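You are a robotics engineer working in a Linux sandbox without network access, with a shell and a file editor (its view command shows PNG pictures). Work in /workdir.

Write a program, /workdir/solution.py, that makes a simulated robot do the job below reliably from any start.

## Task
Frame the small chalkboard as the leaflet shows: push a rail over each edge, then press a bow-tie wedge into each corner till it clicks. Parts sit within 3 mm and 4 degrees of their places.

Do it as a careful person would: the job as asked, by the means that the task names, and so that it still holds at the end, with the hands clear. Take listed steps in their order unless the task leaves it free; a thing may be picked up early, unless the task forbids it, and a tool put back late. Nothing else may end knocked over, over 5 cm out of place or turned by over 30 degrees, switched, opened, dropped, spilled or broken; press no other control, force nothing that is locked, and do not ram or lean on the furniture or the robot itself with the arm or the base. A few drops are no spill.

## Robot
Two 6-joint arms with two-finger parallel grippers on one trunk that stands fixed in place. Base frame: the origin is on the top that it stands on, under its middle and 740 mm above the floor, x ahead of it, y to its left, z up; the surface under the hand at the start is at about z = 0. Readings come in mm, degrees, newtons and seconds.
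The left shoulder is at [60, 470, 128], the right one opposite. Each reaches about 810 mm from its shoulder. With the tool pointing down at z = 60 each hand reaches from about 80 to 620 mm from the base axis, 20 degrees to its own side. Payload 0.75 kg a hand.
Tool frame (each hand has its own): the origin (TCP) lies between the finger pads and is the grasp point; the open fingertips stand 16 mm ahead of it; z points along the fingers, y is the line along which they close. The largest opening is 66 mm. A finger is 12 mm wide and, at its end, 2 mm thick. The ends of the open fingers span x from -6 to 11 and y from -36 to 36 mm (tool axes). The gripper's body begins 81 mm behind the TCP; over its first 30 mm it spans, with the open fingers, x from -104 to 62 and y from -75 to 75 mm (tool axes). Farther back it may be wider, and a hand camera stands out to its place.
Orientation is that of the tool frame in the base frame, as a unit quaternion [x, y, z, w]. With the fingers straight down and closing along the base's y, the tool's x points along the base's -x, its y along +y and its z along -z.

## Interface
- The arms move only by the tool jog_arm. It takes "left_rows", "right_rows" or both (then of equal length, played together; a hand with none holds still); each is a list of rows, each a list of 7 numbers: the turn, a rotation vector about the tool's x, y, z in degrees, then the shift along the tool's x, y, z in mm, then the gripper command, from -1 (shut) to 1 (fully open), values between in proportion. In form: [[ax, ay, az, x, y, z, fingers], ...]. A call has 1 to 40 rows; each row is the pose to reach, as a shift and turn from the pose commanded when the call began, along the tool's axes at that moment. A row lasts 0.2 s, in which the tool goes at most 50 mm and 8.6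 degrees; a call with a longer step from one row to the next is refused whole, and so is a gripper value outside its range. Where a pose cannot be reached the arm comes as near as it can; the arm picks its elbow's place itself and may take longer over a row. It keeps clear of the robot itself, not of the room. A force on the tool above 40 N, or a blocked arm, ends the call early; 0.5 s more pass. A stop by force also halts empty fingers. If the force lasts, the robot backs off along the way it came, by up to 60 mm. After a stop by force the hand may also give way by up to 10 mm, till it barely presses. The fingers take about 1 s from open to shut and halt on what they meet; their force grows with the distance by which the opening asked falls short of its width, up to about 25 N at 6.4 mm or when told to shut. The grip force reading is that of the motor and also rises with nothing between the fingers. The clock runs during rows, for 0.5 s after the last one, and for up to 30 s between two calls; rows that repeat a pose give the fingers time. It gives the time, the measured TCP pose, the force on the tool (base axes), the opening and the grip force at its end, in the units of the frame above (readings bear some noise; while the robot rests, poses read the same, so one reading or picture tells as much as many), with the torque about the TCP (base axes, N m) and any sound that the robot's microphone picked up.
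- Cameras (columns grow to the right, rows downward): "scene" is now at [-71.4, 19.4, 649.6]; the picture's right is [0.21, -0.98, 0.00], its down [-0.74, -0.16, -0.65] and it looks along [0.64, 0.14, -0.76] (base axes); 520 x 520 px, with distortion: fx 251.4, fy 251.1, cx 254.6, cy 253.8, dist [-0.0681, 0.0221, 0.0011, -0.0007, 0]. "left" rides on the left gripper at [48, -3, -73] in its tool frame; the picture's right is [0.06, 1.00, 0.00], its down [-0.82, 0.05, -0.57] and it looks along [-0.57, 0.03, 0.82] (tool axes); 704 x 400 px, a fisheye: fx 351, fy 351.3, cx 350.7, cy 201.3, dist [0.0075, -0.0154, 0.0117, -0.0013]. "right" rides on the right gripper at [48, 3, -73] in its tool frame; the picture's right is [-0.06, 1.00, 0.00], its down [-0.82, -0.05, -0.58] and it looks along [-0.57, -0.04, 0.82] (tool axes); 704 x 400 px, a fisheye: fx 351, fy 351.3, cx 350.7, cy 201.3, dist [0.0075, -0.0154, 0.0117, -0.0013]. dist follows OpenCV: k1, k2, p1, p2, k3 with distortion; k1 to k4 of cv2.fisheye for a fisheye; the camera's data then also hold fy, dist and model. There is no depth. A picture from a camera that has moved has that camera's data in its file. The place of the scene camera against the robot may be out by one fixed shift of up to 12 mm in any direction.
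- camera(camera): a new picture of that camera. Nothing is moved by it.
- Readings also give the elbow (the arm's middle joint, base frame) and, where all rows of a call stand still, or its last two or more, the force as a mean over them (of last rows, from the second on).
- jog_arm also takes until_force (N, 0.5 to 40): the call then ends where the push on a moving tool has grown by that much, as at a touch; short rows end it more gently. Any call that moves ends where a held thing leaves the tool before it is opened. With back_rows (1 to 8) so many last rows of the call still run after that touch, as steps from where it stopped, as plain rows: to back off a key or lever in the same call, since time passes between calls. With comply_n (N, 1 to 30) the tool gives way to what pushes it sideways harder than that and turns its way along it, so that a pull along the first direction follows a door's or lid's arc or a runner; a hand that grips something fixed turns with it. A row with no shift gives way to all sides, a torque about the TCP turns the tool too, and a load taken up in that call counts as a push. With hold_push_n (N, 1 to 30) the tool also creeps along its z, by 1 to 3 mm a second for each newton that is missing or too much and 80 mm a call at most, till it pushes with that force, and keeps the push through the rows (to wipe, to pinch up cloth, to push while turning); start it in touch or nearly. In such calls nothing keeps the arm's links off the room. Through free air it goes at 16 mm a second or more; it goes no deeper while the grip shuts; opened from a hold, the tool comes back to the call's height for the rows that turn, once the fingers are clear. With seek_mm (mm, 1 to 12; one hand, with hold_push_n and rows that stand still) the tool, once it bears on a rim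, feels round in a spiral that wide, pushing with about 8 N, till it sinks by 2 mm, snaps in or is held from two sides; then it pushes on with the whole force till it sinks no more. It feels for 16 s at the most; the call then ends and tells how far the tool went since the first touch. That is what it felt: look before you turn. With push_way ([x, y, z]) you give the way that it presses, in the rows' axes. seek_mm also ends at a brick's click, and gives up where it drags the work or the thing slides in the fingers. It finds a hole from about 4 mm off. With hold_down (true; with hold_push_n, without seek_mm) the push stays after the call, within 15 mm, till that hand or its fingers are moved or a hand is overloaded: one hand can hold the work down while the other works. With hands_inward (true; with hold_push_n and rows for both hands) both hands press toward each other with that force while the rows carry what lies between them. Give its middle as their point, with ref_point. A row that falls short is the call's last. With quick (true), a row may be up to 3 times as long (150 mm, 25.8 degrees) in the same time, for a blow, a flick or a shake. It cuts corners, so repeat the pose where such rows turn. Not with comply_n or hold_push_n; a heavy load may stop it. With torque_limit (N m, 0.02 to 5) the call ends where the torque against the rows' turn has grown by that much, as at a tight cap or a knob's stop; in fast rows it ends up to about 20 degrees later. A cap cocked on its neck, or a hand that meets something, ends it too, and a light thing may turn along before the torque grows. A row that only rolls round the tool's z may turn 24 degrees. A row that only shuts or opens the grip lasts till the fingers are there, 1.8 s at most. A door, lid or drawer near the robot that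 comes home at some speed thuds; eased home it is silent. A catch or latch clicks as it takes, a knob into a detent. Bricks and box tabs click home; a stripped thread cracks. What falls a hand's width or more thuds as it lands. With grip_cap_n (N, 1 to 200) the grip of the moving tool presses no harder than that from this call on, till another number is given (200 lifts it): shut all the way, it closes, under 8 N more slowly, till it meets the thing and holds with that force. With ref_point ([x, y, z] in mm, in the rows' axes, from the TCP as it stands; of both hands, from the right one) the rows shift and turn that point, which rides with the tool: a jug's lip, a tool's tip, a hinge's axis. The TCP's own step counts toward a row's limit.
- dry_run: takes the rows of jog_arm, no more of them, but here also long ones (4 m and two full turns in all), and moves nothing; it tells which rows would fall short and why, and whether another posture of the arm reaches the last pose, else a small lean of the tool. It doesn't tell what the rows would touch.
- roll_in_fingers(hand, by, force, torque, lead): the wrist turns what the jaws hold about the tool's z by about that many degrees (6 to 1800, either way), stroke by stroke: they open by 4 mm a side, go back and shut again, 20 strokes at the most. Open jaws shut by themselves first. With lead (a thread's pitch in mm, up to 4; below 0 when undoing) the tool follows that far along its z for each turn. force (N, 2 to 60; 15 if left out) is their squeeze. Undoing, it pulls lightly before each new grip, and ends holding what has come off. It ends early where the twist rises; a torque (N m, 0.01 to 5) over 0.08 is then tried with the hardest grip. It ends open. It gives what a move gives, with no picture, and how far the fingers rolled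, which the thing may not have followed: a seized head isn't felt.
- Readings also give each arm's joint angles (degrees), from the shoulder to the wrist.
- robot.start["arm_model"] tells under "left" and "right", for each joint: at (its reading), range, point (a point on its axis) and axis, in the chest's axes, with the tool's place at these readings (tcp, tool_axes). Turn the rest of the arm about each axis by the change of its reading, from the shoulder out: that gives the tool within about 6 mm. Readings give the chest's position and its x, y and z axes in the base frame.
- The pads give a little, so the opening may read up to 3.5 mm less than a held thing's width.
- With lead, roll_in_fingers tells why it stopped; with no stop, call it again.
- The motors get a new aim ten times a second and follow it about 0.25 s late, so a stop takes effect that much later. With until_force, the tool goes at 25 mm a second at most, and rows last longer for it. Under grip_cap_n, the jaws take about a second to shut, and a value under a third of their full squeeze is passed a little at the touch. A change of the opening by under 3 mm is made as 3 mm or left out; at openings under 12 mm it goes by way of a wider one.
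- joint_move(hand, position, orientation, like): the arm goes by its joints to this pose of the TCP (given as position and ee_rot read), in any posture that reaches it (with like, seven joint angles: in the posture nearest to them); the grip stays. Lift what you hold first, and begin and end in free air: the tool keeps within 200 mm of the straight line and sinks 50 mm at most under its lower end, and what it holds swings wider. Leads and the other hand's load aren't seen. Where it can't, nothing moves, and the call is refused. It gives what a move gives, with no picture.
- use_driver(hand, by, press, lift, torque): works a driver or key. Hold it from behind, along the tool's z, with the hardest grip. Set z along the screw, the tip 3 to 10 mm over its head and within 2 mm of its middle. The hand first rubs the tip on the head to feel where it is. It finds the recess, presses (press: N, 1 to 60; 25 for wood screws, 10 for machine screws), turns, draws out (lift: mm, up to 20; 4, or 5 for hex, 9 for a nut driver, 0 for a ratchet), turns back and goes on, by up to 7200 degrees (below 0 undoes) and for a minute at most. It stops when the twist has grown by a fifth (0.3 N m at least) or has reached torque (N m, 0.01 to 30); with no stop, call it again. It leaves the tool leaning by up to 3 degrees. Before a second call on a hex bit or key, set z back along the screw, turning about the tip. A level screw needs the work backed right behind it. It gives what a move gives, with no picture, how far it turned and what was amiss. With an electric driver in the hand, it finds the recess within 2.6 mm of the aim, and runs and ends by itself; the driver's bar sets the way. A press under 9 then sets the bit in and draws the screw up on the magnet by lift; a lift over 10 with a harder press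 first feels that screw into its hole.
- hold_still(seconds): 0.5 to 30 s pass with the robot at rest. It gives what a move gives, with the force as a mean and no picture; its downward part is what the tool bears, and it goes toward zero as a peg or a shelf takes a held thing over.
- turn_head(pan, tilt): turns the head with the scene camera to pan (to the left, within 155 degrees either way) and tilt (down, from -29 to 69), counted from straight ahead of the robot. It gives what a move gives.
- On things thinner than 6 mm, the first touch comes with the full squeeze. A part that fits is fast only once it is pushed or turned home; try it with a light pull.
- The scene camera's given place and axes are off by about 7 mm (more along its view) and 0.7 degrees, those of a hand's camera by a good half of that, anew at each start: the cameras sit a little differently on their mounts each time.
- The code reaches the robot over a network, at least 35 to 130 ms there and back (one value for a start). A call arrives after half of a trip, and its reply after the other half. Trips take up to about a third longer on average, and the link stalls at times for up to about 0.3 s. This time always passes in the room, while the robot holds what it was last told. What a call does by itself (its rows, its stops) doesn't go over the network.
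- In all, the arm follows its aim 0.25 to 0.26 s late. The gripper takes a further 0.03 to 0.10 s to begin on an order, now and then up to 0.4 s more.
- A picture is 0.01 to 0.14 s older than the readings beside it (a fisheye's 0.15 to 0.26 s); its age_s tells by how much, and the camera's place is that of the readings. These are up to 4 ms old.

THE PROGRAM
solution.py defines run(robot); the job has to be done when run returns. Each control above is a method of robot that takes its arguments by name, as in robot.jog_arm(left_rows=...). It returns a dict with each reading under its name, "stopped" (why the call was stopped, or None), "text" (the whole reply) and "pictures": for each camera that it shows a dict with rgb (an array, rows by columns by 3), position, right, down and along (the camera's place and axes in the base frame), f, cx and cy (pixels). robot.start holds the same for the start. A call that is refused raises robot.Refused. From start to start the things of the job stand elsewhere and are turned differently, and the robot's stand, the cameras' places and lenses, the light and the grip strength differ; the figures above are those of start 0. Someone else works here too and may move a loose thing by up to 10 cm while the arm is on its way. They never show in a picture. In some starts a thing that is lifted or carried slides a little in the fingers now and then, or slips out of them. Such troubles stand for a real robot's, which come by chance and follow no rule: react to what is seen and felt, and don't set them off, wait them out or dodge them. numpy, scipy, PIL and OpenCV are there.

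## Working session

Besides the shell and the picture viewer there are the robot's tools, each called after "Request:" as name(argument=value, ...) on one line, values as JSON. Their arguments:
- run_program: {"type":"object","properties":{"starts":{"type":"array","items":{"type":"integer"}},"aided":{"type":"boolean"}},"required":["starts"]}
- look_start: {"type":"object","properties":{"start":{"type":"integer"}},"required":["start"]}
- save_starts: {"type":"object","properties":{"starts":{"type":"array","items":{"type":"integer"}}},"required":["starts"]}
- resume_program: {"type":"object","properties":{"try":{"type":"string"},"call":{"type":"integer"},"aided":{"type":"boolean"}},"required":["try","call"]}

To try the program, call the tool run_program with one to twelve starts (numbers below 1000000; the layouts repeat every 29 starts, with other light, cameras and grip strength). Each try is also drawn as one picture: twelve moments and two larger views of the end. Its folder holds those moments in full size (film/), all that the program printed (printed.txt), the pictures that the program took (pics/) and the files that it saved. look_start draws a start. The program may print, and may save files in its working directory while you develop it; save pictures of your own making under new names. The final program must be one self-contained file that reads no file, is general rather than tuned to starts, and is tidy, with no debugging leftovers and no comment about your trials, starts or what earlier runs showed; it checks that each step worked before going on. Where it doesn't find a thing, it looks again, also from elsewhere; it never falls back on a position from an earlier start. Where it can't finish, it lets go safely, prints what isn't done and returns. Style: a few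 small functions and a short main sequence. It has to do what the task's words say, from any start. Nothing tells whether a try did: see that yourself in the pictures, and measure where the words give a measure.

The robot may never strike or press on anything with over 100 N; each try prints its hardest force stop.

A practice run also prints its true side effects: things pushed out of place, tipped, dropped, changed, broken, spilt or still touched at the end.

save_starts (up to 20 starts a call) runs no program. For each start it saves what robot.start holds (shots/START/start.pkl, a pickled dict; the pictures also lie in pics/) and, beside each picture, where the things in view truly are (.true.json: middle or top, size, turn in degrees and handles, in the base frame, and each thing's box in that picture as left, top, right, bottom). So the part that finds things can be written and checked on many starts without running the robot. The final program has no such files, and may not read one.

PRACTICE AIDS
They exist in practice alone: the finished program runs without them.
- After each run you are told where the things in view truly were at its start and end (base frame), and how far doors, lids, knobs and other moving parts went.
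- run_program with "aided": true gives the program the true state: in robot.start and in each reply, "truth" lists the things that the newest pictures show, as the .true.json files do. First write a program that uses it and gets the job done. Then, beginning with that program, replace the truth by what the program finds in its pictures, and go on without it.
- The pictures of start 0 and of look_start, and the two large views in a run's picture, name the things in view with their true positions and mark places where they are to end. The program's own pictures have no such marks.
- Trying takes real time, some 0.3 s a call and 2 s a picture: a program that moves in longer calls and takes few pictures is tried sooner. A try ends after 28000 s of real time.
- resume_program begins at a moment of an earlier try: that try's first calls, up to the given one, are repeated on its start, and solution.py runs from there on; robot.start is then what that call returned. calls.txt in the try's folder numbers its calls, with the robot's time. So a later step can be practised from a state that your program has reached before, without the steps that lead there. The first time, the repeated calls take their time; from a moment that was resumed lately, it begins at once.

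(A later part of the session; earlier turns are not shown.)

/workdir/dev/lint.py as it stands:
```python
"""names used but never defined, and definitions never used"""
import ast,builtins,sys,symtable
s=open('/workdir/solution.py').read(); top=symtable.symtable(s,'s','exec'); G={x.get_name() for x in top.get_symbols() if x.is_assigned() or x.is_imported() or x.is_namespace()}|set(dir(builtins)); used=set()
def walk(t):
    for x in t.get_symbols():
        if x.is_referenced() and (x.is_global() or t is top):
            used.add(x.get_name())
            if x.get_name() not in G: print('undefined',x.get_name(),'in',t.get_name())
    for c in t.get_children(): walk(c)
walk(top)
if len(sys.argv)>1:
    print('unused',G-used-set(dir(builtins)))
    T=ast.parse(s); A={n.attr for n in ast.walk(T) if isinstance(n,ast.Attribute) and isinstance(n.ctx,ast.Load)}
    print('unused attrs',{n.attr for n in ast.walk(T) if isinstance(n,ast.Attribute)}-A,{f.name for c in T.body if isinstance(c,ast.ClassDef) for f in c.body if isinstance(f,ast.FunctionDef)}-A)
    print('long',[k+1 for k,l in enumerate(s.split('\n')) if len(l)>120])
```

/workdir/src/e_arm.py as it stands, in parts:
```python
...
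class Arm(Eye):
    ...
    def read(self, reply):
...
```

View /workdir/runs/038_start9/film.png

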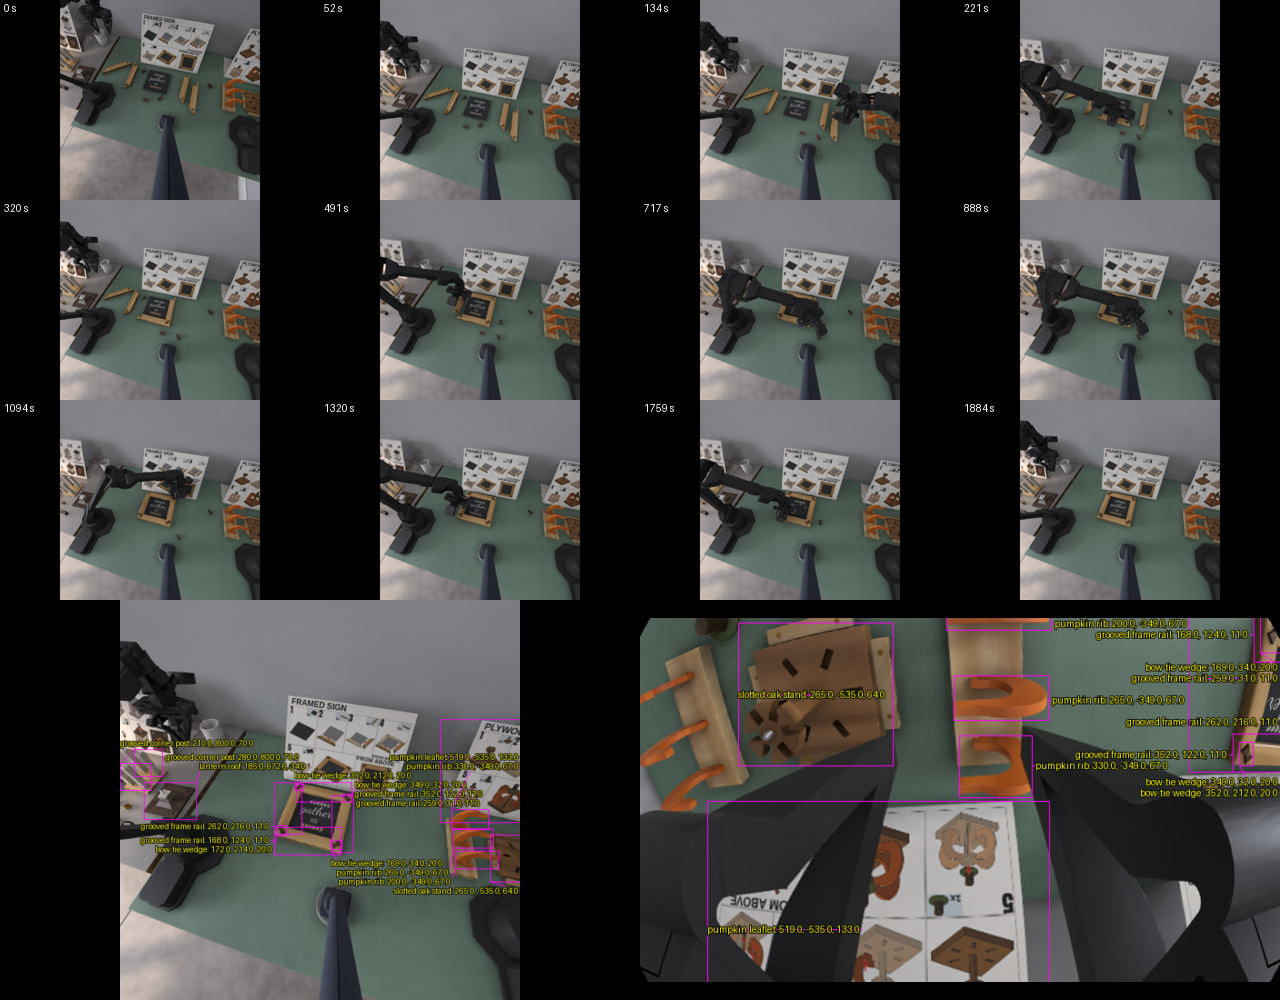

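```bash
cd /workdir; awk '($1>=45 && $1<=70)||($1>=546 && $1<=602)' runs/038_start5/trace.txt | sed 's/  */ /g' | cut -c1-190; python - <<'E'
import re,glob
import numpy as np
for f in sorted(glob.glob('/workdir/runs/038_*/trace.txt')):
    T=open(f).read().split('\n'); out=[]
    for i,l in enumerate(T):
        if l.split()[1:2]==['steer']:
            j=next(k for k in range(i+3,len(T)) if T[k].split()[1:2]==['->'] and k>i+8); out.append(sum('nudge' in x for x in T[i:j]))
    print(f[14:24],out)
E
```

```text
 45 measure True [0.91 0.76] R[322.68 -95.68 -0.97] jit 0.17 0.06
 45 -> True 0.1s
 45 grasp right [326.66 -95.74 25. ] y179l30s0 36
 46 . move True z 45.0 miss [ 1.38 1.11 -2.09] [0.05 0.07 0.1 ] F [ 6. 5.3 -0.2]
 47 . move True z 45.0 miss [-0.01 -0.24 -0.59] [ 0.03 0.07 -0.01] F [2.4 2.6 0.2]
 48 . move True z 25.0 miss [ 0.35 -0.13 2.13] [ 0.05 -0.01 0.11] F [-2. -0.9 1.7]
 49 . move True z 25.0 miss [ 0.35 -0.13 1.93] [ 0.05 -0.01 0.11] F [-1.9 -1.3 1.2]
 50 . move True z 25.0 miss [ 0.35 -0.13 1.73] [ 0.05 -0.01 0.11] F [-1.9 -1.2 2.2]
 54 load [0.88 0.88] [ 0.41 -0.03 1.35 0.01 -0.11 -0.08] w 35.5
 54 carry right [249.21 180.26 270.24] 0
 56 load [0.56 0.42] [ 0.04 0.01 0.1 -0.05 -0.04 -0.12] w 35.5
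 56 measure True [1.1 1.05] B[355.51 179.39 -0.32] jit 0.13 0.06
 56 set_down right [249.48 174.24 30.22] y90l30s0
 57 . move True z 57.2 miss [0.9 1.42 0.76] [ 0.1 -0.36 -0.1 ] F [ 1.8 4.9 -0.1]
 58 . move True z 29.2 miss [0.31 1.64 6.15] [ 0.53 -0.25 0.13] F [ 1.9 5.6 11.2]
 58 !! set_down Trouble('something is in the way of a part')
 58 !! lay_rail Trouble('something is in the way of a part')
 58 !! fit_rail Trouble('something is in the way of a part')
 58 let_go right
 60 set_down right [328.14 -95.22 30.21] y179l30s-0
 61 . move True z 57.2 miss [ 0.44 0.04 -2.15] [0.23 0.35 0.11] F [-3. -2.1 -2.7]
 62 . move True z 29.2 miss [-0. 0.14 4.63] [ 0.36 -0.2 0.14] F [3.6 1.9 9.1]
 62 release right
 66 let_go left
 66 recover 
 66 locate left R[322.43 -94.79 -0.62]
 70 measure False [0.15 0.12] B[355.51 179.39 -0.32] jit 0.02 0.01
 70 -> None 0.1s
 70 fit_rail 270
 70 lay_rail 270
 70 survey 
547 look right W[ 246. -151. 120.]
548 measure False [0.26 0.14] W[ 246. -151. 120.] jit 0.01 0.00
548 measure True [0.47 0.47] W[ 242.74 -157.29 128.87] jit 0.02 0.00
548 -> True 0.4s
548 grasp right [ 245.86 -154.78 21.9 ] y39l0s0 28
549 . move True z 41.9 miss [ 0.19 -0.67 -0.43] [-0.04 -0.08 -0.04] F [ 0.7 1.1 -0.5]
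550 . move True z 21.9 miss [1.42 0.59 0.89] [-0.01 -0.24 -0. ] F [0.7 1.6 2.4]
554 load [0.31 0. ] [-0.1 -0.06 -0.13 -0.03 0.1 0.02] w 26.9
554 carry right [198 -12 0] 0
556 load [0.35 0.06] [-0.14 -0.12 0.11 -0.03 0.09 0.01] w 26.9
556 set_down right [198.14 -17.92 23.4 ] y-90l1s-0
557 . move True z 50.4 miss [-0.26 -0.91 0.22] [-0. -0.13 0. ] F [-0.1 -1.8 -1.3]
558 . move True z 22.4 miss [0.2 1.7 1.41] [-0.06 -0.14 0.1 ] F [0.9 0.5 8.6]
558 release right
560 look right W[198.25 -10.33 0.1 ]
561 measure False [0.39 0.34] W[198.25 -10.33 0.1 ] jit 0.01 0.00
561 measure False [0.34 0.26] W[198.25 -10.33 -5.9 ] jit 0.00 0.00
561 measure False [0.22 0.05] W[188.3 -9.3 -5.9] jit 0.03 0.01
561 measure False [0.38 0.34] W[208.2 -11.35 -5.9 ] jit 0.03 0.01
561 !! look Trouble('a part is not where it was')
561 !! fetch Trouble('a part is not where it was')
561 !! fit_wedge Trouble('a part is not where it was')
561 let_go right
563 let_go left
564 recover 
564 locate left W[198.25 -10.33 0.1 ]
568 measure True [0.91 0. ] B[355.17 182.97 0.54] jit 0.01 0.00
571 measure True [1.01 0. ] B[355.17 182.97 0.54] jit 0.14 0.06
575 measure True [1.01 0. ] B[355.18 182.96 0.53] jit 0.03 0.02
575 -> ([[1.0, 0.08, -0.01], [0.01, 0.06, 1.0], [0.08, -0.99, 0.06]], array([198.85, -15.25, 9.29])) 1.5s
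575 lay_flat left W[198.24 -10.33 0.09] y-180l-5s-84 [198.85 -15.25 9.29]
579 grasp left [197.48 -3.5 24.8 ] y-93l32s5 28
580 . move True z 44.8 miss [-0.15 1.99 0.67] [ 0.24 -0.15 0.03] F [-1.1 1.9 -0.3]
581 . move True z 44.8 miss [0.2 0.36 2.15] [-0.14 -0.25 -0.14] F [-1.3 1.5 -0.8]
582 . move True z 24.8 miss [-0.45 0.29 -0.89] [ 0.18 -0.03 -0.1 ] F [-0.4 -0.5 2.2]
586 set_down left [207.68 -12. 19.34] y-0l-35s-0
587 . move True z 46.3 miss [ 0.68 -2. -1.7 ] [-0.01 -0.03 0.04] F [ 2.6 -3.7 -0.5]
588 . move True z 46.3 miss [-0.04 -0.19 -0.79] [-0.07 0.12 -0.19] F [-1.8 2.3 -2. ]
589 . move True z 18.3 miss [-0.44 -0.5 4.29] [-0.55 -0.17 -0.14] F [ 2.1 -1.7 7.3]
589 release left
591 locate left W[199.05 -13.07 89.77]
595 measure True [0.79 0. ] B[355.18 182.97 0.54] jit 0.02 0.01
598 measure True [1. 0.] B[355.16 182.98 0.53] jit 0.13 0.07
602 measure True [1.01 0. ] B[355.16 182.98 0.53] jit 0.03 0.03
602 -> ([[-0.03, -1.0, -0.07], [1.0, -0.02, -0.04], [0.04, -0.07, 1.0]], array([201.53, -12.96, 0.38])) 1.4s
602 fit_wedge 180
602 close_corner 180
038_start1 [1, 2, 2, 1]
038_start5 [1, 1, 3, 2]
038_start7 [2, 1, 2, 1, 2]
038_start9 [3, 2, 2, 2, 1, 1, 1]
```

```bash
cd /workdir; cat > dev/shares.py <<'E'
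import re,glob,sys,collections
D=collections.defaultdict(list)
for r in sys.argv[1:]:
  for f in sorted(glob.glob('/workdir/runs/%03d_*/trace.txt'%int(r))):
    T=open(f).read().split('\n'); tag=f[15:-10].replace('_start','/'); held=''
    for i,l in enumerate(T):
        w=l.split(); B=re.findall(r'\[([^\]]*)\]',l)
        if len(w)<3: continue
        if w[1]=='grasp': held=w[-1]
        if w[1]=='load': D['load'+held].append((float(B[0].split()[0]),tag+':'+w[0]))
        if w[1]=='measure' and w[2]=='True' and (' W[' in l or ' R[' in l): D['look'+'RW'[' W[' in l]].append((float(B[0].split()[1]),tag+':'+w[0]))
        if w[1]=='gaps': D['socket'].append((float(w[-1]),tag+':'+w[0]))
for k,v in D.items(): v.sort(); print(k,len(v),'median',v[len(v)//2][0],*['%.2f@%s'%a for a in v[:9]])
E
python dev/shares.py 38; awk '($1>=512 && $1<=535)' runs/038_start5/trace.txt | sed 's/  */ /g' | cut -c1-190;  awk '($1>=182 && $1<=199)' runs/038_start5/trace.txt | sed 's/  */ /g' | cut -c1-190; grep -h "bow" runs/038_start9/trace.txt | sed 's/  */ /g' | head -5 | cut -c1-330
```

```text
lookR 153 median 0.93 0.53@38/1:259 0.71@38/5:294 0.71@38/9:688 0.72@38/7:119 0.74@38/1:128 0.74@38/5:286 0.75@38/1:115 0.75@38/7:56 0.75@38/7:69
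load36 39 median 0.86 0.56@38/5:56 0.63@38/1:250 0.68@38/9:144 0.69@38/5:216 0.70@38/1:121 0.70@38/1:123 0.74@38/7:91 0.75@38/5:214 0.78@38/5:267
socket 54 median 1.0 0.88@38/9:313 0.94@38/1:436 0.95@38/5:303 0.96@38/1:299 0.96@38/9:344 0.96@38/9:451 0.97@38/1:282 0.97@38/5:410 0.97@38/7:456
lookW 53 median 0.83 0.47@38/5:548 0.47@38/7:582 0.58@38/5:311 0.58@38/9:580 0.58@38/9:657 0.61@38/7:601 0.61@38/7:642 0.62@38/1:506 0.63@38/1:559
load28 65 median 0.96 0.31@38/5:554 0.35@38/5:556 0.63@38/5:372 0.73@38/9:762 0.79@38/9:548 0.82@38/9:927 0.83@38/7:405 0.83@38/7:588 0.83@38/7:590
514 load [1. 1.] [ 0.02 0.19 1.33 0.02 -0.45 0.01] w 26.9
514 carry right [198 -12 0] 0
515 # stopped in row 6 (right hand): the held thing left the tool; the commanded pose is now the []
515 !! carry Trouble('a part slipped out of the fingers')
515 !! fetch Trouble('a part slipped out of the fingers')
515 !! fit_wedge Trouble('a part slipped out of the fingers')
515 let_go right
517 let_go left
518 recover 
518 locate left W[ 241.45 -142.2 72.44]
519 -> None 0.0s
519 fit_wedge 180
519 close_corner 180
523 gaps [-0.57 0.63 -0.78] [ 0.54 -0.24 1.57] [-1.63 -1.98 -0.96] [ 0.04 -0.87 0.17] share 1.00
523 survey 
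526 -> B[355.27 182.77 0.41] R[263.47 181.64 -89.67] R[355.98 90.54 1.1 ] R[448.12 184.04 89.53] R[ 354.29 275.01 -179.51] W[265.81 91.18 -44.63] W[ 446.03 93.52 -134.9 ] W[444.44 274.31 135
526 fetch W[ 246. -151. 120.] ([ 264.63 271.94 -134.59] [264.63 271.94 45.41]) 16 (left)
526 detours W[ 246. -151. 120.] ([ 264.63 271.94 -134.59] [264.63 271.94 45.41]) 16
526 -> <14> 0.0s
526 easiest <14> W[ 246. -151. 120.] 16
529 -> (right [-0. -4. 21.9]y-90l0s0 [198 -12 0]) 0.0s
531 look right W[ 246. -151. 120.]
532 measure False [0.49 0.42] W[ 246. -151. 120.] jit 0.02 0.00
532 measure False [0.46 0.42] W[ 243. -157. 126.] jit 0.03 0.00
532 measure False [0.16 0.03] W[ 248.88 -165.09 126. ] jit 0.01 0.00
532 measure False [0.2 0.11] W[ 237.12 -148.91 126. ] jit 0.01 0.00
532 !! look Trouble('a part is not where it was')
532 !! fetch Trouble('a part is not where it was')
532 !! fit_wedge Trouble('a part is not where it was')
532 let_go right
534 let_go left
535 fit_wedge 180
535 close_corner 180
184 load [0.87 0.73] [-0.4 -0.1 0.72 -0.01 0.06 -0. ] w 35.5
184 carry left [463.11 180.8 90.02] 0
185 # stopped in row 10 (left hand): the held thing left the tool; the commanded pose is now the []
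185 !! carry Trouble('a part slipped out of the fingers')
185 !! lay_rail Trouble('a part slipped out of the fingers')
185 !! fit_rail Trouble('a part slipped out of the fingers')
185 let_go right
185 let_go left
187 recover 
187 locate left R[405.33 325.65 27.05]
191 measure True [0.93 0.84] B[357.68 182.52 -0.04] jit 0.10 0.07
194 measure True [0.97 1. ] B[358.01 182.56 0.05] jit 0.04 0.03
198 measure True [0.98 0.95] B[358.24 182.47 0.07] jit 0.08 0.03
198 -> ([[0.94, -0.33, 0.04], [0.34, 0.94, -0.1], [-0.0, 0.1, 0.99]], array([392.56, 350.53, -0.65])) 1.4s
198 fit_rail 90
198 lay_rail 90
198 survey 
340 . bow [-0.2 -0.1 22.2] F9 s[-0.2 -0.6 22.0] F9 s[-0.1 -1.5 21.9] F10 [-0.1 -1.6 21.8] F8 s[-0.2 -1.6 21.7] F12 s[-0.2 -1.6 21.6] F6 [-0.2 -1.5 21.6] F10 s[-0.2 -1.6 21.4] F10 s[-0.0 -0.4 21.7] F10 [0.1 -0.8 21.6] F10 s[0.1 -1.5 21.6] F16 s[0.1 -1.8 21.5] F18 n 21
375 . bow [-0.2 0.9 23.7] F-1 [-0.2 0.9 23.5] F1 [-0.1 0.2 22.8] F1 [-0.0 0.3 21.3] F6 s[0.3 0.5 21.3] F8 s[0.4 0.4 21.3] F8 [0.4 0.3 21.3] F8 s[0.6 -0.4 21.3] F9 s[0.6 -0.5 21.2] F10 [0.6 -0.6 21.2] F8 s[0.5 -0.3 21.2] F9 s[0.7 -0.6 21.1] F10 n 18
413 . bow [0.4 0.2 27.1] F1 [0.4 0.2 25.9] F2 [0.5 0.9 24.1] F0 [0.5 0.9 23.0] F1 [0.6 0.7 22.6] F1 [0.3 0.6 21.5] F3 [0.3 0.5 21.4] F7 s[0.5 0.2 21.4] F8 s[0.5 0.3 21.4] F10 [0.6 0.2 21.4] F7 s[0.9 -0.2 21.1] F13 s[1.0 -0.8 21.1] F11 n 18
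447 . bow [0.2 0.2 30.2] F2 [0.1 0.3 27.7] F0 [0.1 0.3 27.4] F3 [-0.1 0.9 24.3] F0 [-0.1 0.9 22.7] F1 [-0.0 0.5 22.3] F3 [0.2 0.6 21.5] F5 s[0.5 1.0 21.4] F9 s[0.7 0.5 21.5] F8 [0.7 0.3 21.5] F7 s[0.8 0.1 21.4] F12 s[0.7 0.6 21.5] F14 n 16
474 . bow [-0.2 0.2 30.0] F1 [-0.2 0.1 29.9] F0 [-0.4 0.7 25.6] F1 [-0.4 0.6 25.5] F0 [-0.1 0.1 24.8] F1 [-0.1 0.1 23.8] F1 [-0.3 0.7 21.4] F-0 [-0.4 1.0 20.6] F2 [-0.2 0.6 19.7] F2 [-0.2 0.5 19.5] F3 [-0.1 0.4 19.4] F6 s[0.1 -0.4 19.3] F9 n 14
```

```bash
cd /workdir && ls && wc -l src/*.py && cat build.sh && cat src/a_geometry.py src/b_shapes.py
```

```text
__pycache__
build.sh
dev
pics
runs
shots
solution.py
src
start0
  102 src/a_geometry.py
   85 src/b_shapes.py
  177 src/c_pictures.py
  174 src/d_world.py
  244 src/e_arm.py
  115 src/f_finding.py
  224 src/g_handling.py
  135 src/h_fallen.py
  181 src/i_job.py
   45 src/j_main.py
 1482 total
#!/bin/bash
cd /workdir; cat src/[a-y]_*.py "$@" > solution.py; python -m py_compile solution.py && wc -l solution.py
python dev/lint.py
"""Frames the chalkboard: four rails over its edges, then a wedge into each corner.

The head camera finds the parts. Each hand camera calibrates its arm on the board and
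measures every part again before and after it is touched. The left hand assembles; the
right hand only brings over what the left cannot reach. Units: mm, degrees, newtons.
"""
import contextlib
import copy
import itertools

import cv2
import numpy as np
from scipy.linalg import block_diag
from scipy.ndimage import distance_transform_edt, gaussian_filter1d, map_coordinates
from scipy.spatial import ConvexHull
from scipy.spatial.transform import Rotation


class Trouble(Exception):
    """A step did not work."""


# ---------------------------------------------------------------- geometry

def turn(vector):
    return cv2.Rodrigues(np.radians(np.asarray(vector, float)))[0]


def rotvec(R):
    return Rotation.from_matrix(R).as_rotvec(degrees=True)


def rx(a):
    return turn([a, 0, 0])


def ry(a):
    return turn([0, a, 0])


def rz(a):
    return turn([0, 0, a])


def wrap(a, period=360):
    return (a + period / 2) % period - period / 2


def bearing(v):
    return np.degrees(np.arctan2(v[1], v[0]))


def norm(v):
    return np.linalg.norm(v, axis=-1)


def on_mat(pose, z=0.0):
    """The point at height z over a pose (x, y, yaw)."""
    return np.array([pose[0], pose[1], z])


def shifted(pose, x, y, yaw=0.0):
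    """The pose that lies at (x, y, yaw) as seen from the given one."""
    return pose + rz(pose[2]) @ [x, y, yaw]


def relative(pose, to):
    x, y, yaw = rz(-to[2]) @ (pose - to)
    return np.array([x, y, wrap(yaw)])


UP = np.array([0.0, 0.0, 1.0])
DOWN = np.diag([-1.0, 1.0, -1.0])
SHOULDER = np.array([60.0, 470.0, 128.0])
UPPER_ARM = np.array([59.55, 0.0, 300.04])
FOREARM, HAND = 300.0, 199.75
FLANGE = ry(-90) @ DOWN


def forward(side, q):
    """Tool position and axes at the joint angles q; side is 1 (left) or -1."""
    base = rz(-side * q[0])
    fore = base @ ry(q[1] + q[2] - 90)
    R = fore @ rx(-side * q[3]) @ ry(q[4]) @ rx(-side * q[5]) @ FLANGE
    wrist = SHOULDER * [1, side, 1] + base @ ry(q[1]) @ UPPER_ARM + FOREARM * fore[:, 0]
    return wrist + HAND * R[:, 2], R


def inverse(side, p, R):
    """Joint angles for a tool pose; beyond its reach the arm is stretched out."""
    d = p - HAND * R[:, 2] - SHOULDER * [1, side, 1]
    upper = norm(UPPER_ARM)
    span = min(norm(d), upper + FOREARM - 1e-6)
    crank = np.arctan2(UPPER_ARM[0], UPPER_ARM[2])
    lift = np.arccos((upper**2 + span**2 - FOREARM**2) / (2 * upper * span))
    bend = np.arccos((upper**2 + FOREARM**2 - span**2) / (2 * upper * FOREARM))
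    q2, q3 = np.degrees([np.arctan2(norm(d[:2]), d[2]) - lift - crank, np.pi - bend + crank])
    M = (rz(bearing(d)) @ ry(q2 + q3 - 90)).T @ R @ FLANGE.T
    return np.array([-side * bearing(d), q2, q3, -side * bearing([-M[2, 0], M[1, 0]]),
                     np.degrees(np.arccos(M[0, 0])), -side * bearing([M[0, 2], M[0, 1]])])


# ---------------------------------------------------------------- shapes

class Shape:
    """Points along the edges of a thing made of convex pieces (which may join at x = 0)."""

    def __init__(self, material, pieces, spacing, footprint=None, rims=()):
        self.material, self.footprint, self.pieces = material, footprint, np.array(pieces)
        self.middle = UP * self.pieces[..., 2].max() / 2
        self.hull = np.unique(ConvexHull(np.vstack(pieces)).equations.round(4), axis=0)
        edges = []
        for corners in map(np.array, pieces):
            hull = ConvexHull(corners)
            faces = hull.equations[:, :3]
            for i, k in itertools.product(range(len(faces)), range(3)):
                j = hull.neighbors[i, k]
                a, b = corners[np.delete(hull.simplices[i], k)]
                if j > i and faces[i] @ faces[j] < 0.9999 and (a[0] or b[0]):
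                    edges.append((a, b, faces[i], faces[j], False))
        for rim in map(np.array, rims):
            for a, b in zip(rim, rim[1:]):
                inward = rim.mean(0) - (a + b) / 2
                edges.append((a, b, UP, inward / norm(inward) - UP, True))
        rows = []
        for a, b, *rest in edges:
            n = max(1, int(norm(b - a) / (1 if rest[-1] else spacing)))
            rows += [(a + (b - a) * (k + 0.5) / n, (b - a) / norm(b - a), *rest) for k in range(n)]
        self.points, self.along, self.face, self.next_face, self.is_rim = map(np.array, zip(*rows))

    def only(self, kept):
        """The same shape with just some of its points."""
        shape = copy.copy(self)
        for name in 'points', 'along', 'face', 'next_face', 'is_rim':
            setattr(shape, name, getattr(self, name)[kept])
        return shape

    def outline(self, eye):
        """Which of the points lie on a contour as seen from eye."""
        sight = eye - self.points
        return self.is_rim | ((sight * self.face).sum(1) * (sight * self.next_face).sum(1) < 0)

    def distance(self, points):
        """About how far points in the shape's frame are outside it."""
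        return (points @ self.hull[:, :3].T + self.hull[:, 3]).max(-1)

    def hides(self, points, eye):
        """Which of the points are behind the shape or right beside it, as seen from eye."""
        rate = (eye - points) @ self.hull[:, :3].T + 1e-9
        crossing = (1.5 - points @ self.hull[:, :3].T - self.hull[:, 3]) / rate
        return np.where(rate < 0, crossing, 0).max(1).clip(0) < np.where(rate > 0, crossing, 1).min(1)


def pocket_rim(end):
    """Rim of the half socket in the mitre at one end (1 or -1) of a rail."""
    corners = [(5.25, 0), (9.2, 14.2), (-9.2, 14.2), (-5.25, 0)]
    return [[end * x, y, 22] for x, y, _ in (shifted(np.array([90, 2, 135]), *c) for c in corners)]


def wedge_half(end):
    """Corners of one half of a wedge, which is chamfered above and below."""
    return [[end * x, sign * (4.97 + x * 0.29 - inset), z] for z, inset in ((0, 1.4), (1.4, 0), (12.7, 0), (14, 1.3))
            for x in (0, 14.05 - inset) for sign in (-1, 1)]


def finger_tip(sign, width):
    """Corners of the last 30 mm of a finger, in the tool frame."""
    return [[x, sign * (width / 2 + y), z]
            for xs, ys, z in [((9.1, -0.8), (-0.56, 1.06), 16), ((14.4, -14.1), (3.56, 16.5), -14)]
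            for x in xs for y in ys]


RAIL_PROFILE = [(-18, 0), (18, 0), (18, 19.8), (15.8, 22), (-15.8, 22), (-18, 19.8)]
BOARD = Shape('slate', [list(itertools.product((-80, 80), (-80, 80), (6, 10)))], 5,
              [(-80, -80), (80, -80), (80, 80), (-80, 80)])
RAIL = Shape('brown', [[(end * (92 - y), y, z) for end in (-1, 1) for y, z in RAIL_PROFILE]], 4,
             [(-110, -18), (110, -18), (74, 18), (-74, 18)], [pocket_rim(1), pocket_rim(-1)])
POCKETS = [RAIL.only(RAIL.is_rim & (end * RAIL.points[:, 0] > 0)) for end in (1, -1)]
WEDGE = Shape('walnut', [wedge_half(1), wedge_half(-1)], 1.5,
              [(-14, -9), (0, -5), (14, -9), (14, 9), (0, 5), (-14, 9)])
FINGERS = Shape('dark', [finger_tip(sign, 66) for sign in (-1, 1)], 2)
TIP = np.array([4.0, 0.0, 17.9])
HAND_POINTS = np.array([(x, sign * y, z) for sign in (-1, 1) for x, y, z in [
    (4, 27, 10), (-14, 37, -14), (14, 37, -14), (-28, 43, -60), (28, 43, -60), (-25, 75, -81), (25, 75, -81),
    (62, 10, -73), (-65, 35, -100), (-104, 35, -105), (-104, 35, -145), (45, 45, -200), (-45, 45, -200)]])
```

```bash
cd /workdir && cat src/c_pictures.py src/d_world.py
```

```text
# ---------------------------------------------------------------- pictures

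def above(value, limit, softness):
    return 0.5 + 0.5 * np.tanh((value - limit) / (2 * softness))


def sample(image, uv):
    uv = uv.astype(np.float32)
    return cv2.remap(image, uv[..., 0], uv[..., 1], cv2.INTER_LINEAR, borderValue=np.nan)


class Picture:
    """A picture with its lens and a map (0 to 1) for each material."""

    def __init__(self, data):
        self.data = data
        self.R = np.array([data['right'], data['down'], data['along']], float).T
        self.R = Rotation.from_matrix(self.R).as_matrix()
        self.p = np.array(data['position'], float)
        self.rgb = cv2.GaussianBlur(data['rgb'].astype(np.float32), (0, 0), 0.7) + 4
        r, g, b = np.log(self.rgb).transpose(2, 0, 1)
        green = (r - g < -0.08) & (b < g) & (g > 3.8)
        if green.sum() < 500:
            green[:] = True
        red, blue, light = (v - np.median(v[green]) for v in (r - g, b - g, g))
        brown = above(red, 0.25, 0.035)
        self.maps = {
            'light': light,
            'mat': above(-red, -0.09, 0.02),
            'dark': above(-light, 0.3, 0.06),
            'brown': brown,
            'wood': brown * above(-blue, 0.17, 0.03),
            'walnut': above(red - blue, 0.17, 0.03) * above(blue, -0.22, 0.03) * above(-light, 0.25, 0.07),
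            'slate': above(red, 0.08, 0.02) * above(blue, 0.03, 0.03) * above(-light, 0.25, 0.06)}

    def pixels(self, X):
        """Pixels of points given in the camera's frame."""
        d, k = self.data, self.data['dist']
        x, y, z = np.moveaxis(X, -1, 0)
        if d['model'] == 'fisheye':
            r = np.hypot(x, y) + 1e-9
            t = np.arctan2(r, z)
            gain = t * np.polyval([*k[::-1], 1], t * t) / r
            u, v = x * gain, y * gain
        else:
            x, y = x / np.maximum(z, 1), y / np.maximum(z, 1)
            r2 = x * x + y * y
            gain = np.polyval([k[4], k[1], k[0], 1], r2)
            u = x * gain + 2 * k[2] * x * y + k[3] * (r2 + 2 * x * x)
            v = y * gain + 2 * k[3] * x * y + k[2] * (r2 + 2 * y * y)
        return np.stack([u * d['f'] + d['cx'], v * d['fy'] + d['cy']], -1)

    def hide(self, points, margin):
        """Marks the hull of points (camera's frame) as not seen."""
        hull = cv2.convexHull(np.int32(np.round(self.pixels(points))))
        for image in self.maps.values():
            cv2.fillConvexPoly(image, hull, np.nan)
            cv2.polylines(image, [hull], True, np.nan, 2 * margin)

    def from_above(self, material, grid, z):
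        """A material's map over a grid of places at height z; NaN where it is not seen."""
        points = np.dstack([grid, np.full(grid.shape[:2], z)])
        return sample(self.maps[material], self.pixels((points - self.p) @ self.R))

    def edges(self, shape, R, t, others, reach):
        """Finds the contour of a shape at (R, t), among others, within reach pixels.

        Gives the points found, their pixels and normals, and the points that could have been seen."""
        X = shape.points @ R.T + t
        i = shape.outline(-R.T @ t) & (~shape.is_rim | (reach <= 6))
        for other, M, origin in others:
            # An edge does not show in front of a thing of its own colour either.
            depth = np.where(shape.is_rim | (other is not shape), 1, 3)[:, None]
            i &= ~other.hides((X * depth - origin) @ M, -origin @ M)
        i = np.flatnonzero(i)
        if not len(i):
            return i, np.zeros((0, 2)), np.zeros((0, 2)), i
        X = X[i]
        uv = self.pixels(X)
        normal = (self.pixels(X + 0.1 * shape.along[i] @ R.T) - uv)[:, ::-1] * [1, -1]
        outward = self.pixels(X + 0.1 * (shape.face + shape.next_face)[i] @ R.T) - uv
        normal *= (np.sign((normal * outward).sum(1)) / (norm(normal) + 1e-9))[:, None]
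        s = np.arange(-reach - 3, reach + 3.1, 0.5)
        lines = uv[:, None] + normal[:, None] * s[:, None]
        profile = np.where(shape.is_rim[i, None], 2 * sample(self.maps['light'], lines),
                           sample(self.maps[shape.material], lines))
        drop = -7.5 * gaussian_filter1d(profile, 2.5, order=1, mode='nearest', truncate=2.4)
        in_view = i[np.isfinite(drop[:, len(s) // 2])]
        colours = np.nan_to_num(sample(self.rgb, lines))
        slope = norm(gaussian_filter1d(colours, 1.2, axis=1, order=1, mode='nearest'))
        # A wedge's faces take on the colour of what is near, so right at its contour any contrast counts.
        drop = np.nan_to_num(np.maximum(drop, slope / 13) if shape is WEDGE and reach <= 6 else drop)
        rows, columns = np.arange(len(uv)), np.arange(len(s))
        k = np.argmax(drop * np.exp(-0.5 * (s / reach)**2) * (abs(s) <= reach), 1)
        peak = np.argmax(slope * (abs(columns - k[:, None]) <= 3), 1).clip(1, len(s) - 2)
        a, b, c = (slope[rows, peak + step] for step in (-1, 0, 1))
        found = (drop[rows, k] > 0.3) & (b >= a) & (b >= c)
        offset = s[peak] + 0.25 * (a - c) / np.minimum(a - 2 * b + c, -1e-6)
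        return i[found], (uv + normal * offset[:, None])[found], normal[found], in_view


def fit(picture, placed, x0, cov, reach, count=1):
    """Refines the estimate (x0, cov) till the first count of the things placed(x) match the picture.

    A thing is (shape, R, t). Gives the new estimate, the share of their contours that fits, and for
    the first thing that share among its lengthwise edges or among its other ones, whichever is less."""
    x0, prior = np.append(x0, 0.0), np.linalg.inv(block_diag(cov, 0.25))
    x = x0.copy()
    for reach in [r for r in (36, 24, 16, 10, 6, 4, 3, 2) if r <= reach]:
        things = placed(x[:-1])
        edges = [picture.edges(*things[k], things[:k] + things[k + 1:], reach) for k in range(count)]

        def misses(x):
            return [((picture.pixels(shape.points[i] @ R.T + t) - uv) * normal).sum(1) + x[-1]
                    for (shape, R, t), (i, uv, normal, _) in zip(placed(x[:-1]), edges)]

        miss = np.concatenate(misses(x))
        J = np.array([np.concatenate(misses(x + step)) - miss for step in 0.01 * np.eye(len(x))]).T / 0.01
        scale, start = max(0.5, reach / 6), x
        for _ in range(8):
            weighted = J.T / (1 + ((miss + J @ (x - start)) / scale)**2) / max(1.25, scale)**2
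            information = prior + weighted @ J
            x = start + np.linalg.solve(information, prior @ (x0 - start) - weighted @ miss)
    fitting, in_view = [e[0][abs(miss) < 1.2] for miss, e in zip(misses(x), edges)], [e[3] for e in edges]
    lengthwise = abs(things[0][0].along[:, 0]) > 0.9
    share = sum(map(len, fitting)) / max(sum(map(len, in_view)), 20)
    least = min(kind[fitting[0]].sum() / max(kind[in_view[0]].sum(), 8) for kind in (lengthwise, ~lengthwise))
    return x[:-1], np.linalg.inv(information)[:-1, :-1], share, least


def grid_around(centre, radius, cell):
    steps = np.arange(-(radius // cell), radius // cell + 1) * cell
    return np.stack(np.meshgrid(centre[0] + steps, centre[1] + steps), -1)


def stencil(shape, yaw, cell, grow=0.0):
    """Top view of a shape, grown by some mm, as a small map."""
    half = int((norm(np.array(shape.footprint)).max() + 14) / cell)
    image = np.zeros((8 * half + 4, 8 * half + 4), np.float32)
    corners = np.int32((np.array(shape.footprint) @ rz(yaw)[:2, :2].T * 4 / cell + 4 * half + 1.5) * 16)
    cv2.fillPoly(image, [corners], 1, shift=4)
    if grow:
        cv2.polylines(image, [corners], True, 1, int(8 * grow / cell), shift=4)
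    return cv2.resize(image, None, fx=0.25, fy=0.25, interpolation=cv2.INTER_AREA)


def search(picture, shape, centre, radius, others=(), yaws=None, cell=2.0):
    """Yields (score, pose) of a shape's matches within radius of centre, the best first."""
    material, heights, period, step = {BOARD: ('slate', [10], 90, 3), RAIL: ('brown', [1, 11, 20], 360, 3),
                                       WEDGE: ('walnut', [3, 12], 180, 12)}[shape]
    grid = grid_around(centre, radius + norm(np.array(shape.footprint)).max() + 14, cell)
    solid = np.min([picture.from_above(material, grid, z) for z in heights], 0)
    bare = np.max([picture.from_above('mat', grid, z) for z in heights], 0) if shape is WEDGE else 1 - solid
    solid, bare = np.nan_to_num(solid - 0.5), np.nan_to_num(bare - 0.5)
    best, best_yaw = np.full(solid.shape, -1.0), np.zeros(solid.shape)
    for yaw in np.arange(*(yaws or (0, period)), step):
        inside = stencil(shape, yaw, cell)
        ring = stencil(shape, yaw, cell, 9) - inside
        score = cv2.filter2D(solid, -1, inside / inside.sum()) + cv2.filter2D(bare, -1, ring / ring.sum())
        best_yaw[score > best] = yaw
        best = np.maximum(best, score)
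    best[norm(grid - centre[:2]) > radius] = -1
    for part in others:
        best[covered(grid, part.shape, part.pose, 6)] = -1
    while True:
        at = np.unravel_index(best.argmax(), best.shape)
        pose = np.append(grid[at], best_yaw[at])
        yield best[at], pose
        best[covered(grid, shape, pose, 16)] = -1


def covered(points, shape, pose, margin):
    """Which of the points (x, y) lie within a margin of the box round a shape."""
    local = (points[..., :2] - pose[:2]) @ rz(pose[2])[:2, :2]
    return (abs(local) <= np.max(np.abs(shape.footprint), 0) + margin).all(-1)


# ---------------------------------------------------------------- what is known

class World:
    """One joint estimate of the robot's errors and of the parts' poses, and what else stands about."""

    def __init__(self, robot):
        self.robot, self.x, self.cov = robot, np.zeros(0), np.zeros((0, 0))
        self.board, self.parts, self.rails, self.wedges = None, [], {}, {}
        self.room, self.stray, self.clicks = None, None, 0
        self.left, self.right, self.head = Arm(self, 'left'), Arm(self, 'right'), Head(self)

    def add(self, sigmas):
        self.x = np.append(self.x, np.zeros(len(sigmas)))
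        self.cov = block_diag(self.cov, np.diag(np.square(sigmas)))
        return slice(len(self.x) - len(sigmas), len(self.x))

    def frame(self):
        return [self.board, *self.rails.values()]

    def loose(self, shape=None):
        placed = self.frame() + list(self.wedges.values())
        return [part for part in self.parts if part not in placed and shape in (None, part.shape)]

    def others(self, part):
        return [other for other in self.parts if other is not part]

    def allow_shift(self, sigma):
        for part in self.frame():
            part.put(part.pose, sigma)

    def home(self, edge, out=0.0):
        """The pose of the rail of an edge, or that many mm short of it."""
        return shifted(shifted(self.board.pose, 0, 0, edge), 0, -92 - out)

    def centre_board(self):
        """Once its edges are hidden in the rails, the board is where they are."""
        offs = [relative(shifted(rail.pose, 0, 92, -edge), self.board.pose) for edge, rail in self.rails.items()]
        if (np.ptp(offs, axis=0) < [7, 7, 3]).all():
            self.board.put(shifted(self.board.pose, *np.median(offs, 0)), 0.5)

    def meeting(self, corner):
        """The two rails of a corner, which is named after the edge that it follows."""
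        return self.rails[corner], self.rails[(corner + 90) % 360]

    def pockets(self, corner):
        """The wedge's pose in a corner by each of its two rails."""
        return [shifted(rail.pose, 90 * end, 2, 45 * end) for rail, end in zip(self.meeting(corner), (1, -1))]

    def socket(self, corner):
        one, other = self.pockets(corner)
        return shifted(one, *relative(other, one) / 2)


class Part:
    """A thing that lies flat at height z, with its pose (x, y, yaw) kept in the world's estimate."""

    def __init__(self, world, shape, pose):
        self.world, self.shape, self.slot, self.z = world, shape, world.add(np.zeros(3)), 0.0
        self.put(pose, 6)

    @property
    def pose(self):
        return self.world.x[self.slot].copy()

    def put(self, pose, sigma):
        """The part may have moved: it is now about at pose."""
        world = self.world
        world.x[self.slot] = pose
        world.cov[self.slot, self.slot] += np.diag([1, 1, 9 if self.shape is WEDGE else 0.5]) * sigma**2
        if self not in world.parts:
            world.parts.append(self)

    def points(self, pose=None):
        pose = self.pose if pose is None else pose
        return self.shape.points @ rz(pose[2]).T + on_mat(pose, self.z)

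    def distance(self, points):
        return self.shape.distance((points - on_mat(self.pose, self.z)) @ rz(self.pose[2]))


class Room:
    """The free space round all that is neither mat nor part, from one picture of the head camera."""
    CELL, LEVEL = 5.0, 10.0

    def __init__(self, picture, parts):
        self.grid = grid_around((340, 130), 700, self.CELL)
        levels = np.arange(0, 300, self.LEVEL)
        standing = np.ones(self.grid.shape[:2], bool)
        for part in parts:
            standing &= ~covered(self.grid, part.shape, part.pose, 12)
        height = np.zeros(standing.shape)
        for z in levels:
            standing &= picture.from_above('mat', self.grid, z) < 0.2
            height += self.LEVEL * standing
        height[height < 25] = 0
        # The tall things are leaflets, which lean back from their foot.
        behind_foot = np.zeros(height.shape)
        for k in range(1, height.shape[1]):
            behind_foot[:, k] = (behind_foot[:, k - 1] + self.CELL) * (height[:, k] > 0)
        height = np.where(height > 200, np.minimum(height, 2 * behind_foot), height)
        self.free = self.CELL * np.array([distance_transform_edt(height <= z) - distance_transform_edt(height > z)
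                                          for z in levels - self.LEVEL * (levels > 0)], np.float32)

    def clearance(self, points):
        """Level distance from each point to the nearest obstacle of its height."""
        cells = (points - on_mat(self.grid[0, 0])) / [self.CELL, self.CELL, self.LEVEL]
        return map_coordinates(self.free, np.moveaxis(cells, -1, 0)[[2, 1, 0]], order=1, mode='nearest')


class Eye:
    """A camera whose errors are part of the world's estimate."""
    load = None

    def in_hand(self):
        return [self.load.seen()] if self.load else []

    def measure(self, picture, reach, part=None):
        """Fits the frame, and a part if one is given, to a picture; tells whether they are really there."""
        world, n = self.world, len(self.world.x)
        parts = list(dict.fromkeys([part or world.board] + world.frame()))
        everything = list(dict.fromkeys(parts + world.parts))
        in_hand = self.in_hand()

        def placed(x):
            p, R = self.camera(x)
            p, R = p + x[n:n + 3], turn(x[n + 3:]) @ R
            return [(part.shape, R.T @ rz(x[part.slot][2]), R.T @ (on_mat(x[part.slot], part.z) - p))
                    for part in everything] + in_hand

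        jitter = np.diag(np.square([0.3] * 3 + [0.1] * 3))
        x, cov, share, least = fit(picture, placed, np.append(world.x, np.zeros(6)),
                                   block_diag(world.cov, jitter), reach, len(parts))
        good = least > 0.45 if part else share > 0.5
        if good:
            world.x, world.cov = x[:n].copy(), cov[:n, :n]
        return good

    def measure_socket(self, picture, corner):
        """Measures the frame, and then each half of one socket by its rim alone."""
        rails = self.world.meeting(corner)

        def placed(x):
            p, R = self.camera()
            return [(pocket, R.T @ rz(rail.pose[2]), R.T @ (on_mat(rail.pose[:2] + shift) - p))
                    for pocket, rail, shift in zip(POCKETS, rails, x.reshape(2, 2))] + self.in_hand()

        for sigma, reach in (1.2, 10), (5, 36):
            self.world.allow_shift(sigma)
            self.measure(picture, reach)
            x, _, share, _ = fit(picture, placed, np.zeros(4), np.eye(4), 6, 2)
            if share > 0.65:
                for rail, shift in zip(rails, x.reshape(2, 2)):
                    rail.put(rail.pose + [*shift, 0], 0.3)
                return True
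        return False


class Head(Eye):
    def __init__(self, world):
        self.world, self.slot = world, world.add([9.0] * 3 + [0.7] * 3)
        self.pan = world.robot.start['head pan, tilt'][0]

    def picture(self, pan=0, tilt=55):
        self.world.robot.turn_head(pan=self.pan + pan, tilt=tilt)
        picture = Picture(self.world.robot.camera(camera='scene')['pictures']['scene'])
        self.stated = picture.p, picture.R
        picture.p, picture.R = self.camera()
        return picture

    def camera(self, x=None):
        errors = (self.world.x if x is None else x)[self.slot]
        return self.stated[0] + errors[:3], self.stated[1] @ turn(errors[3:])
```

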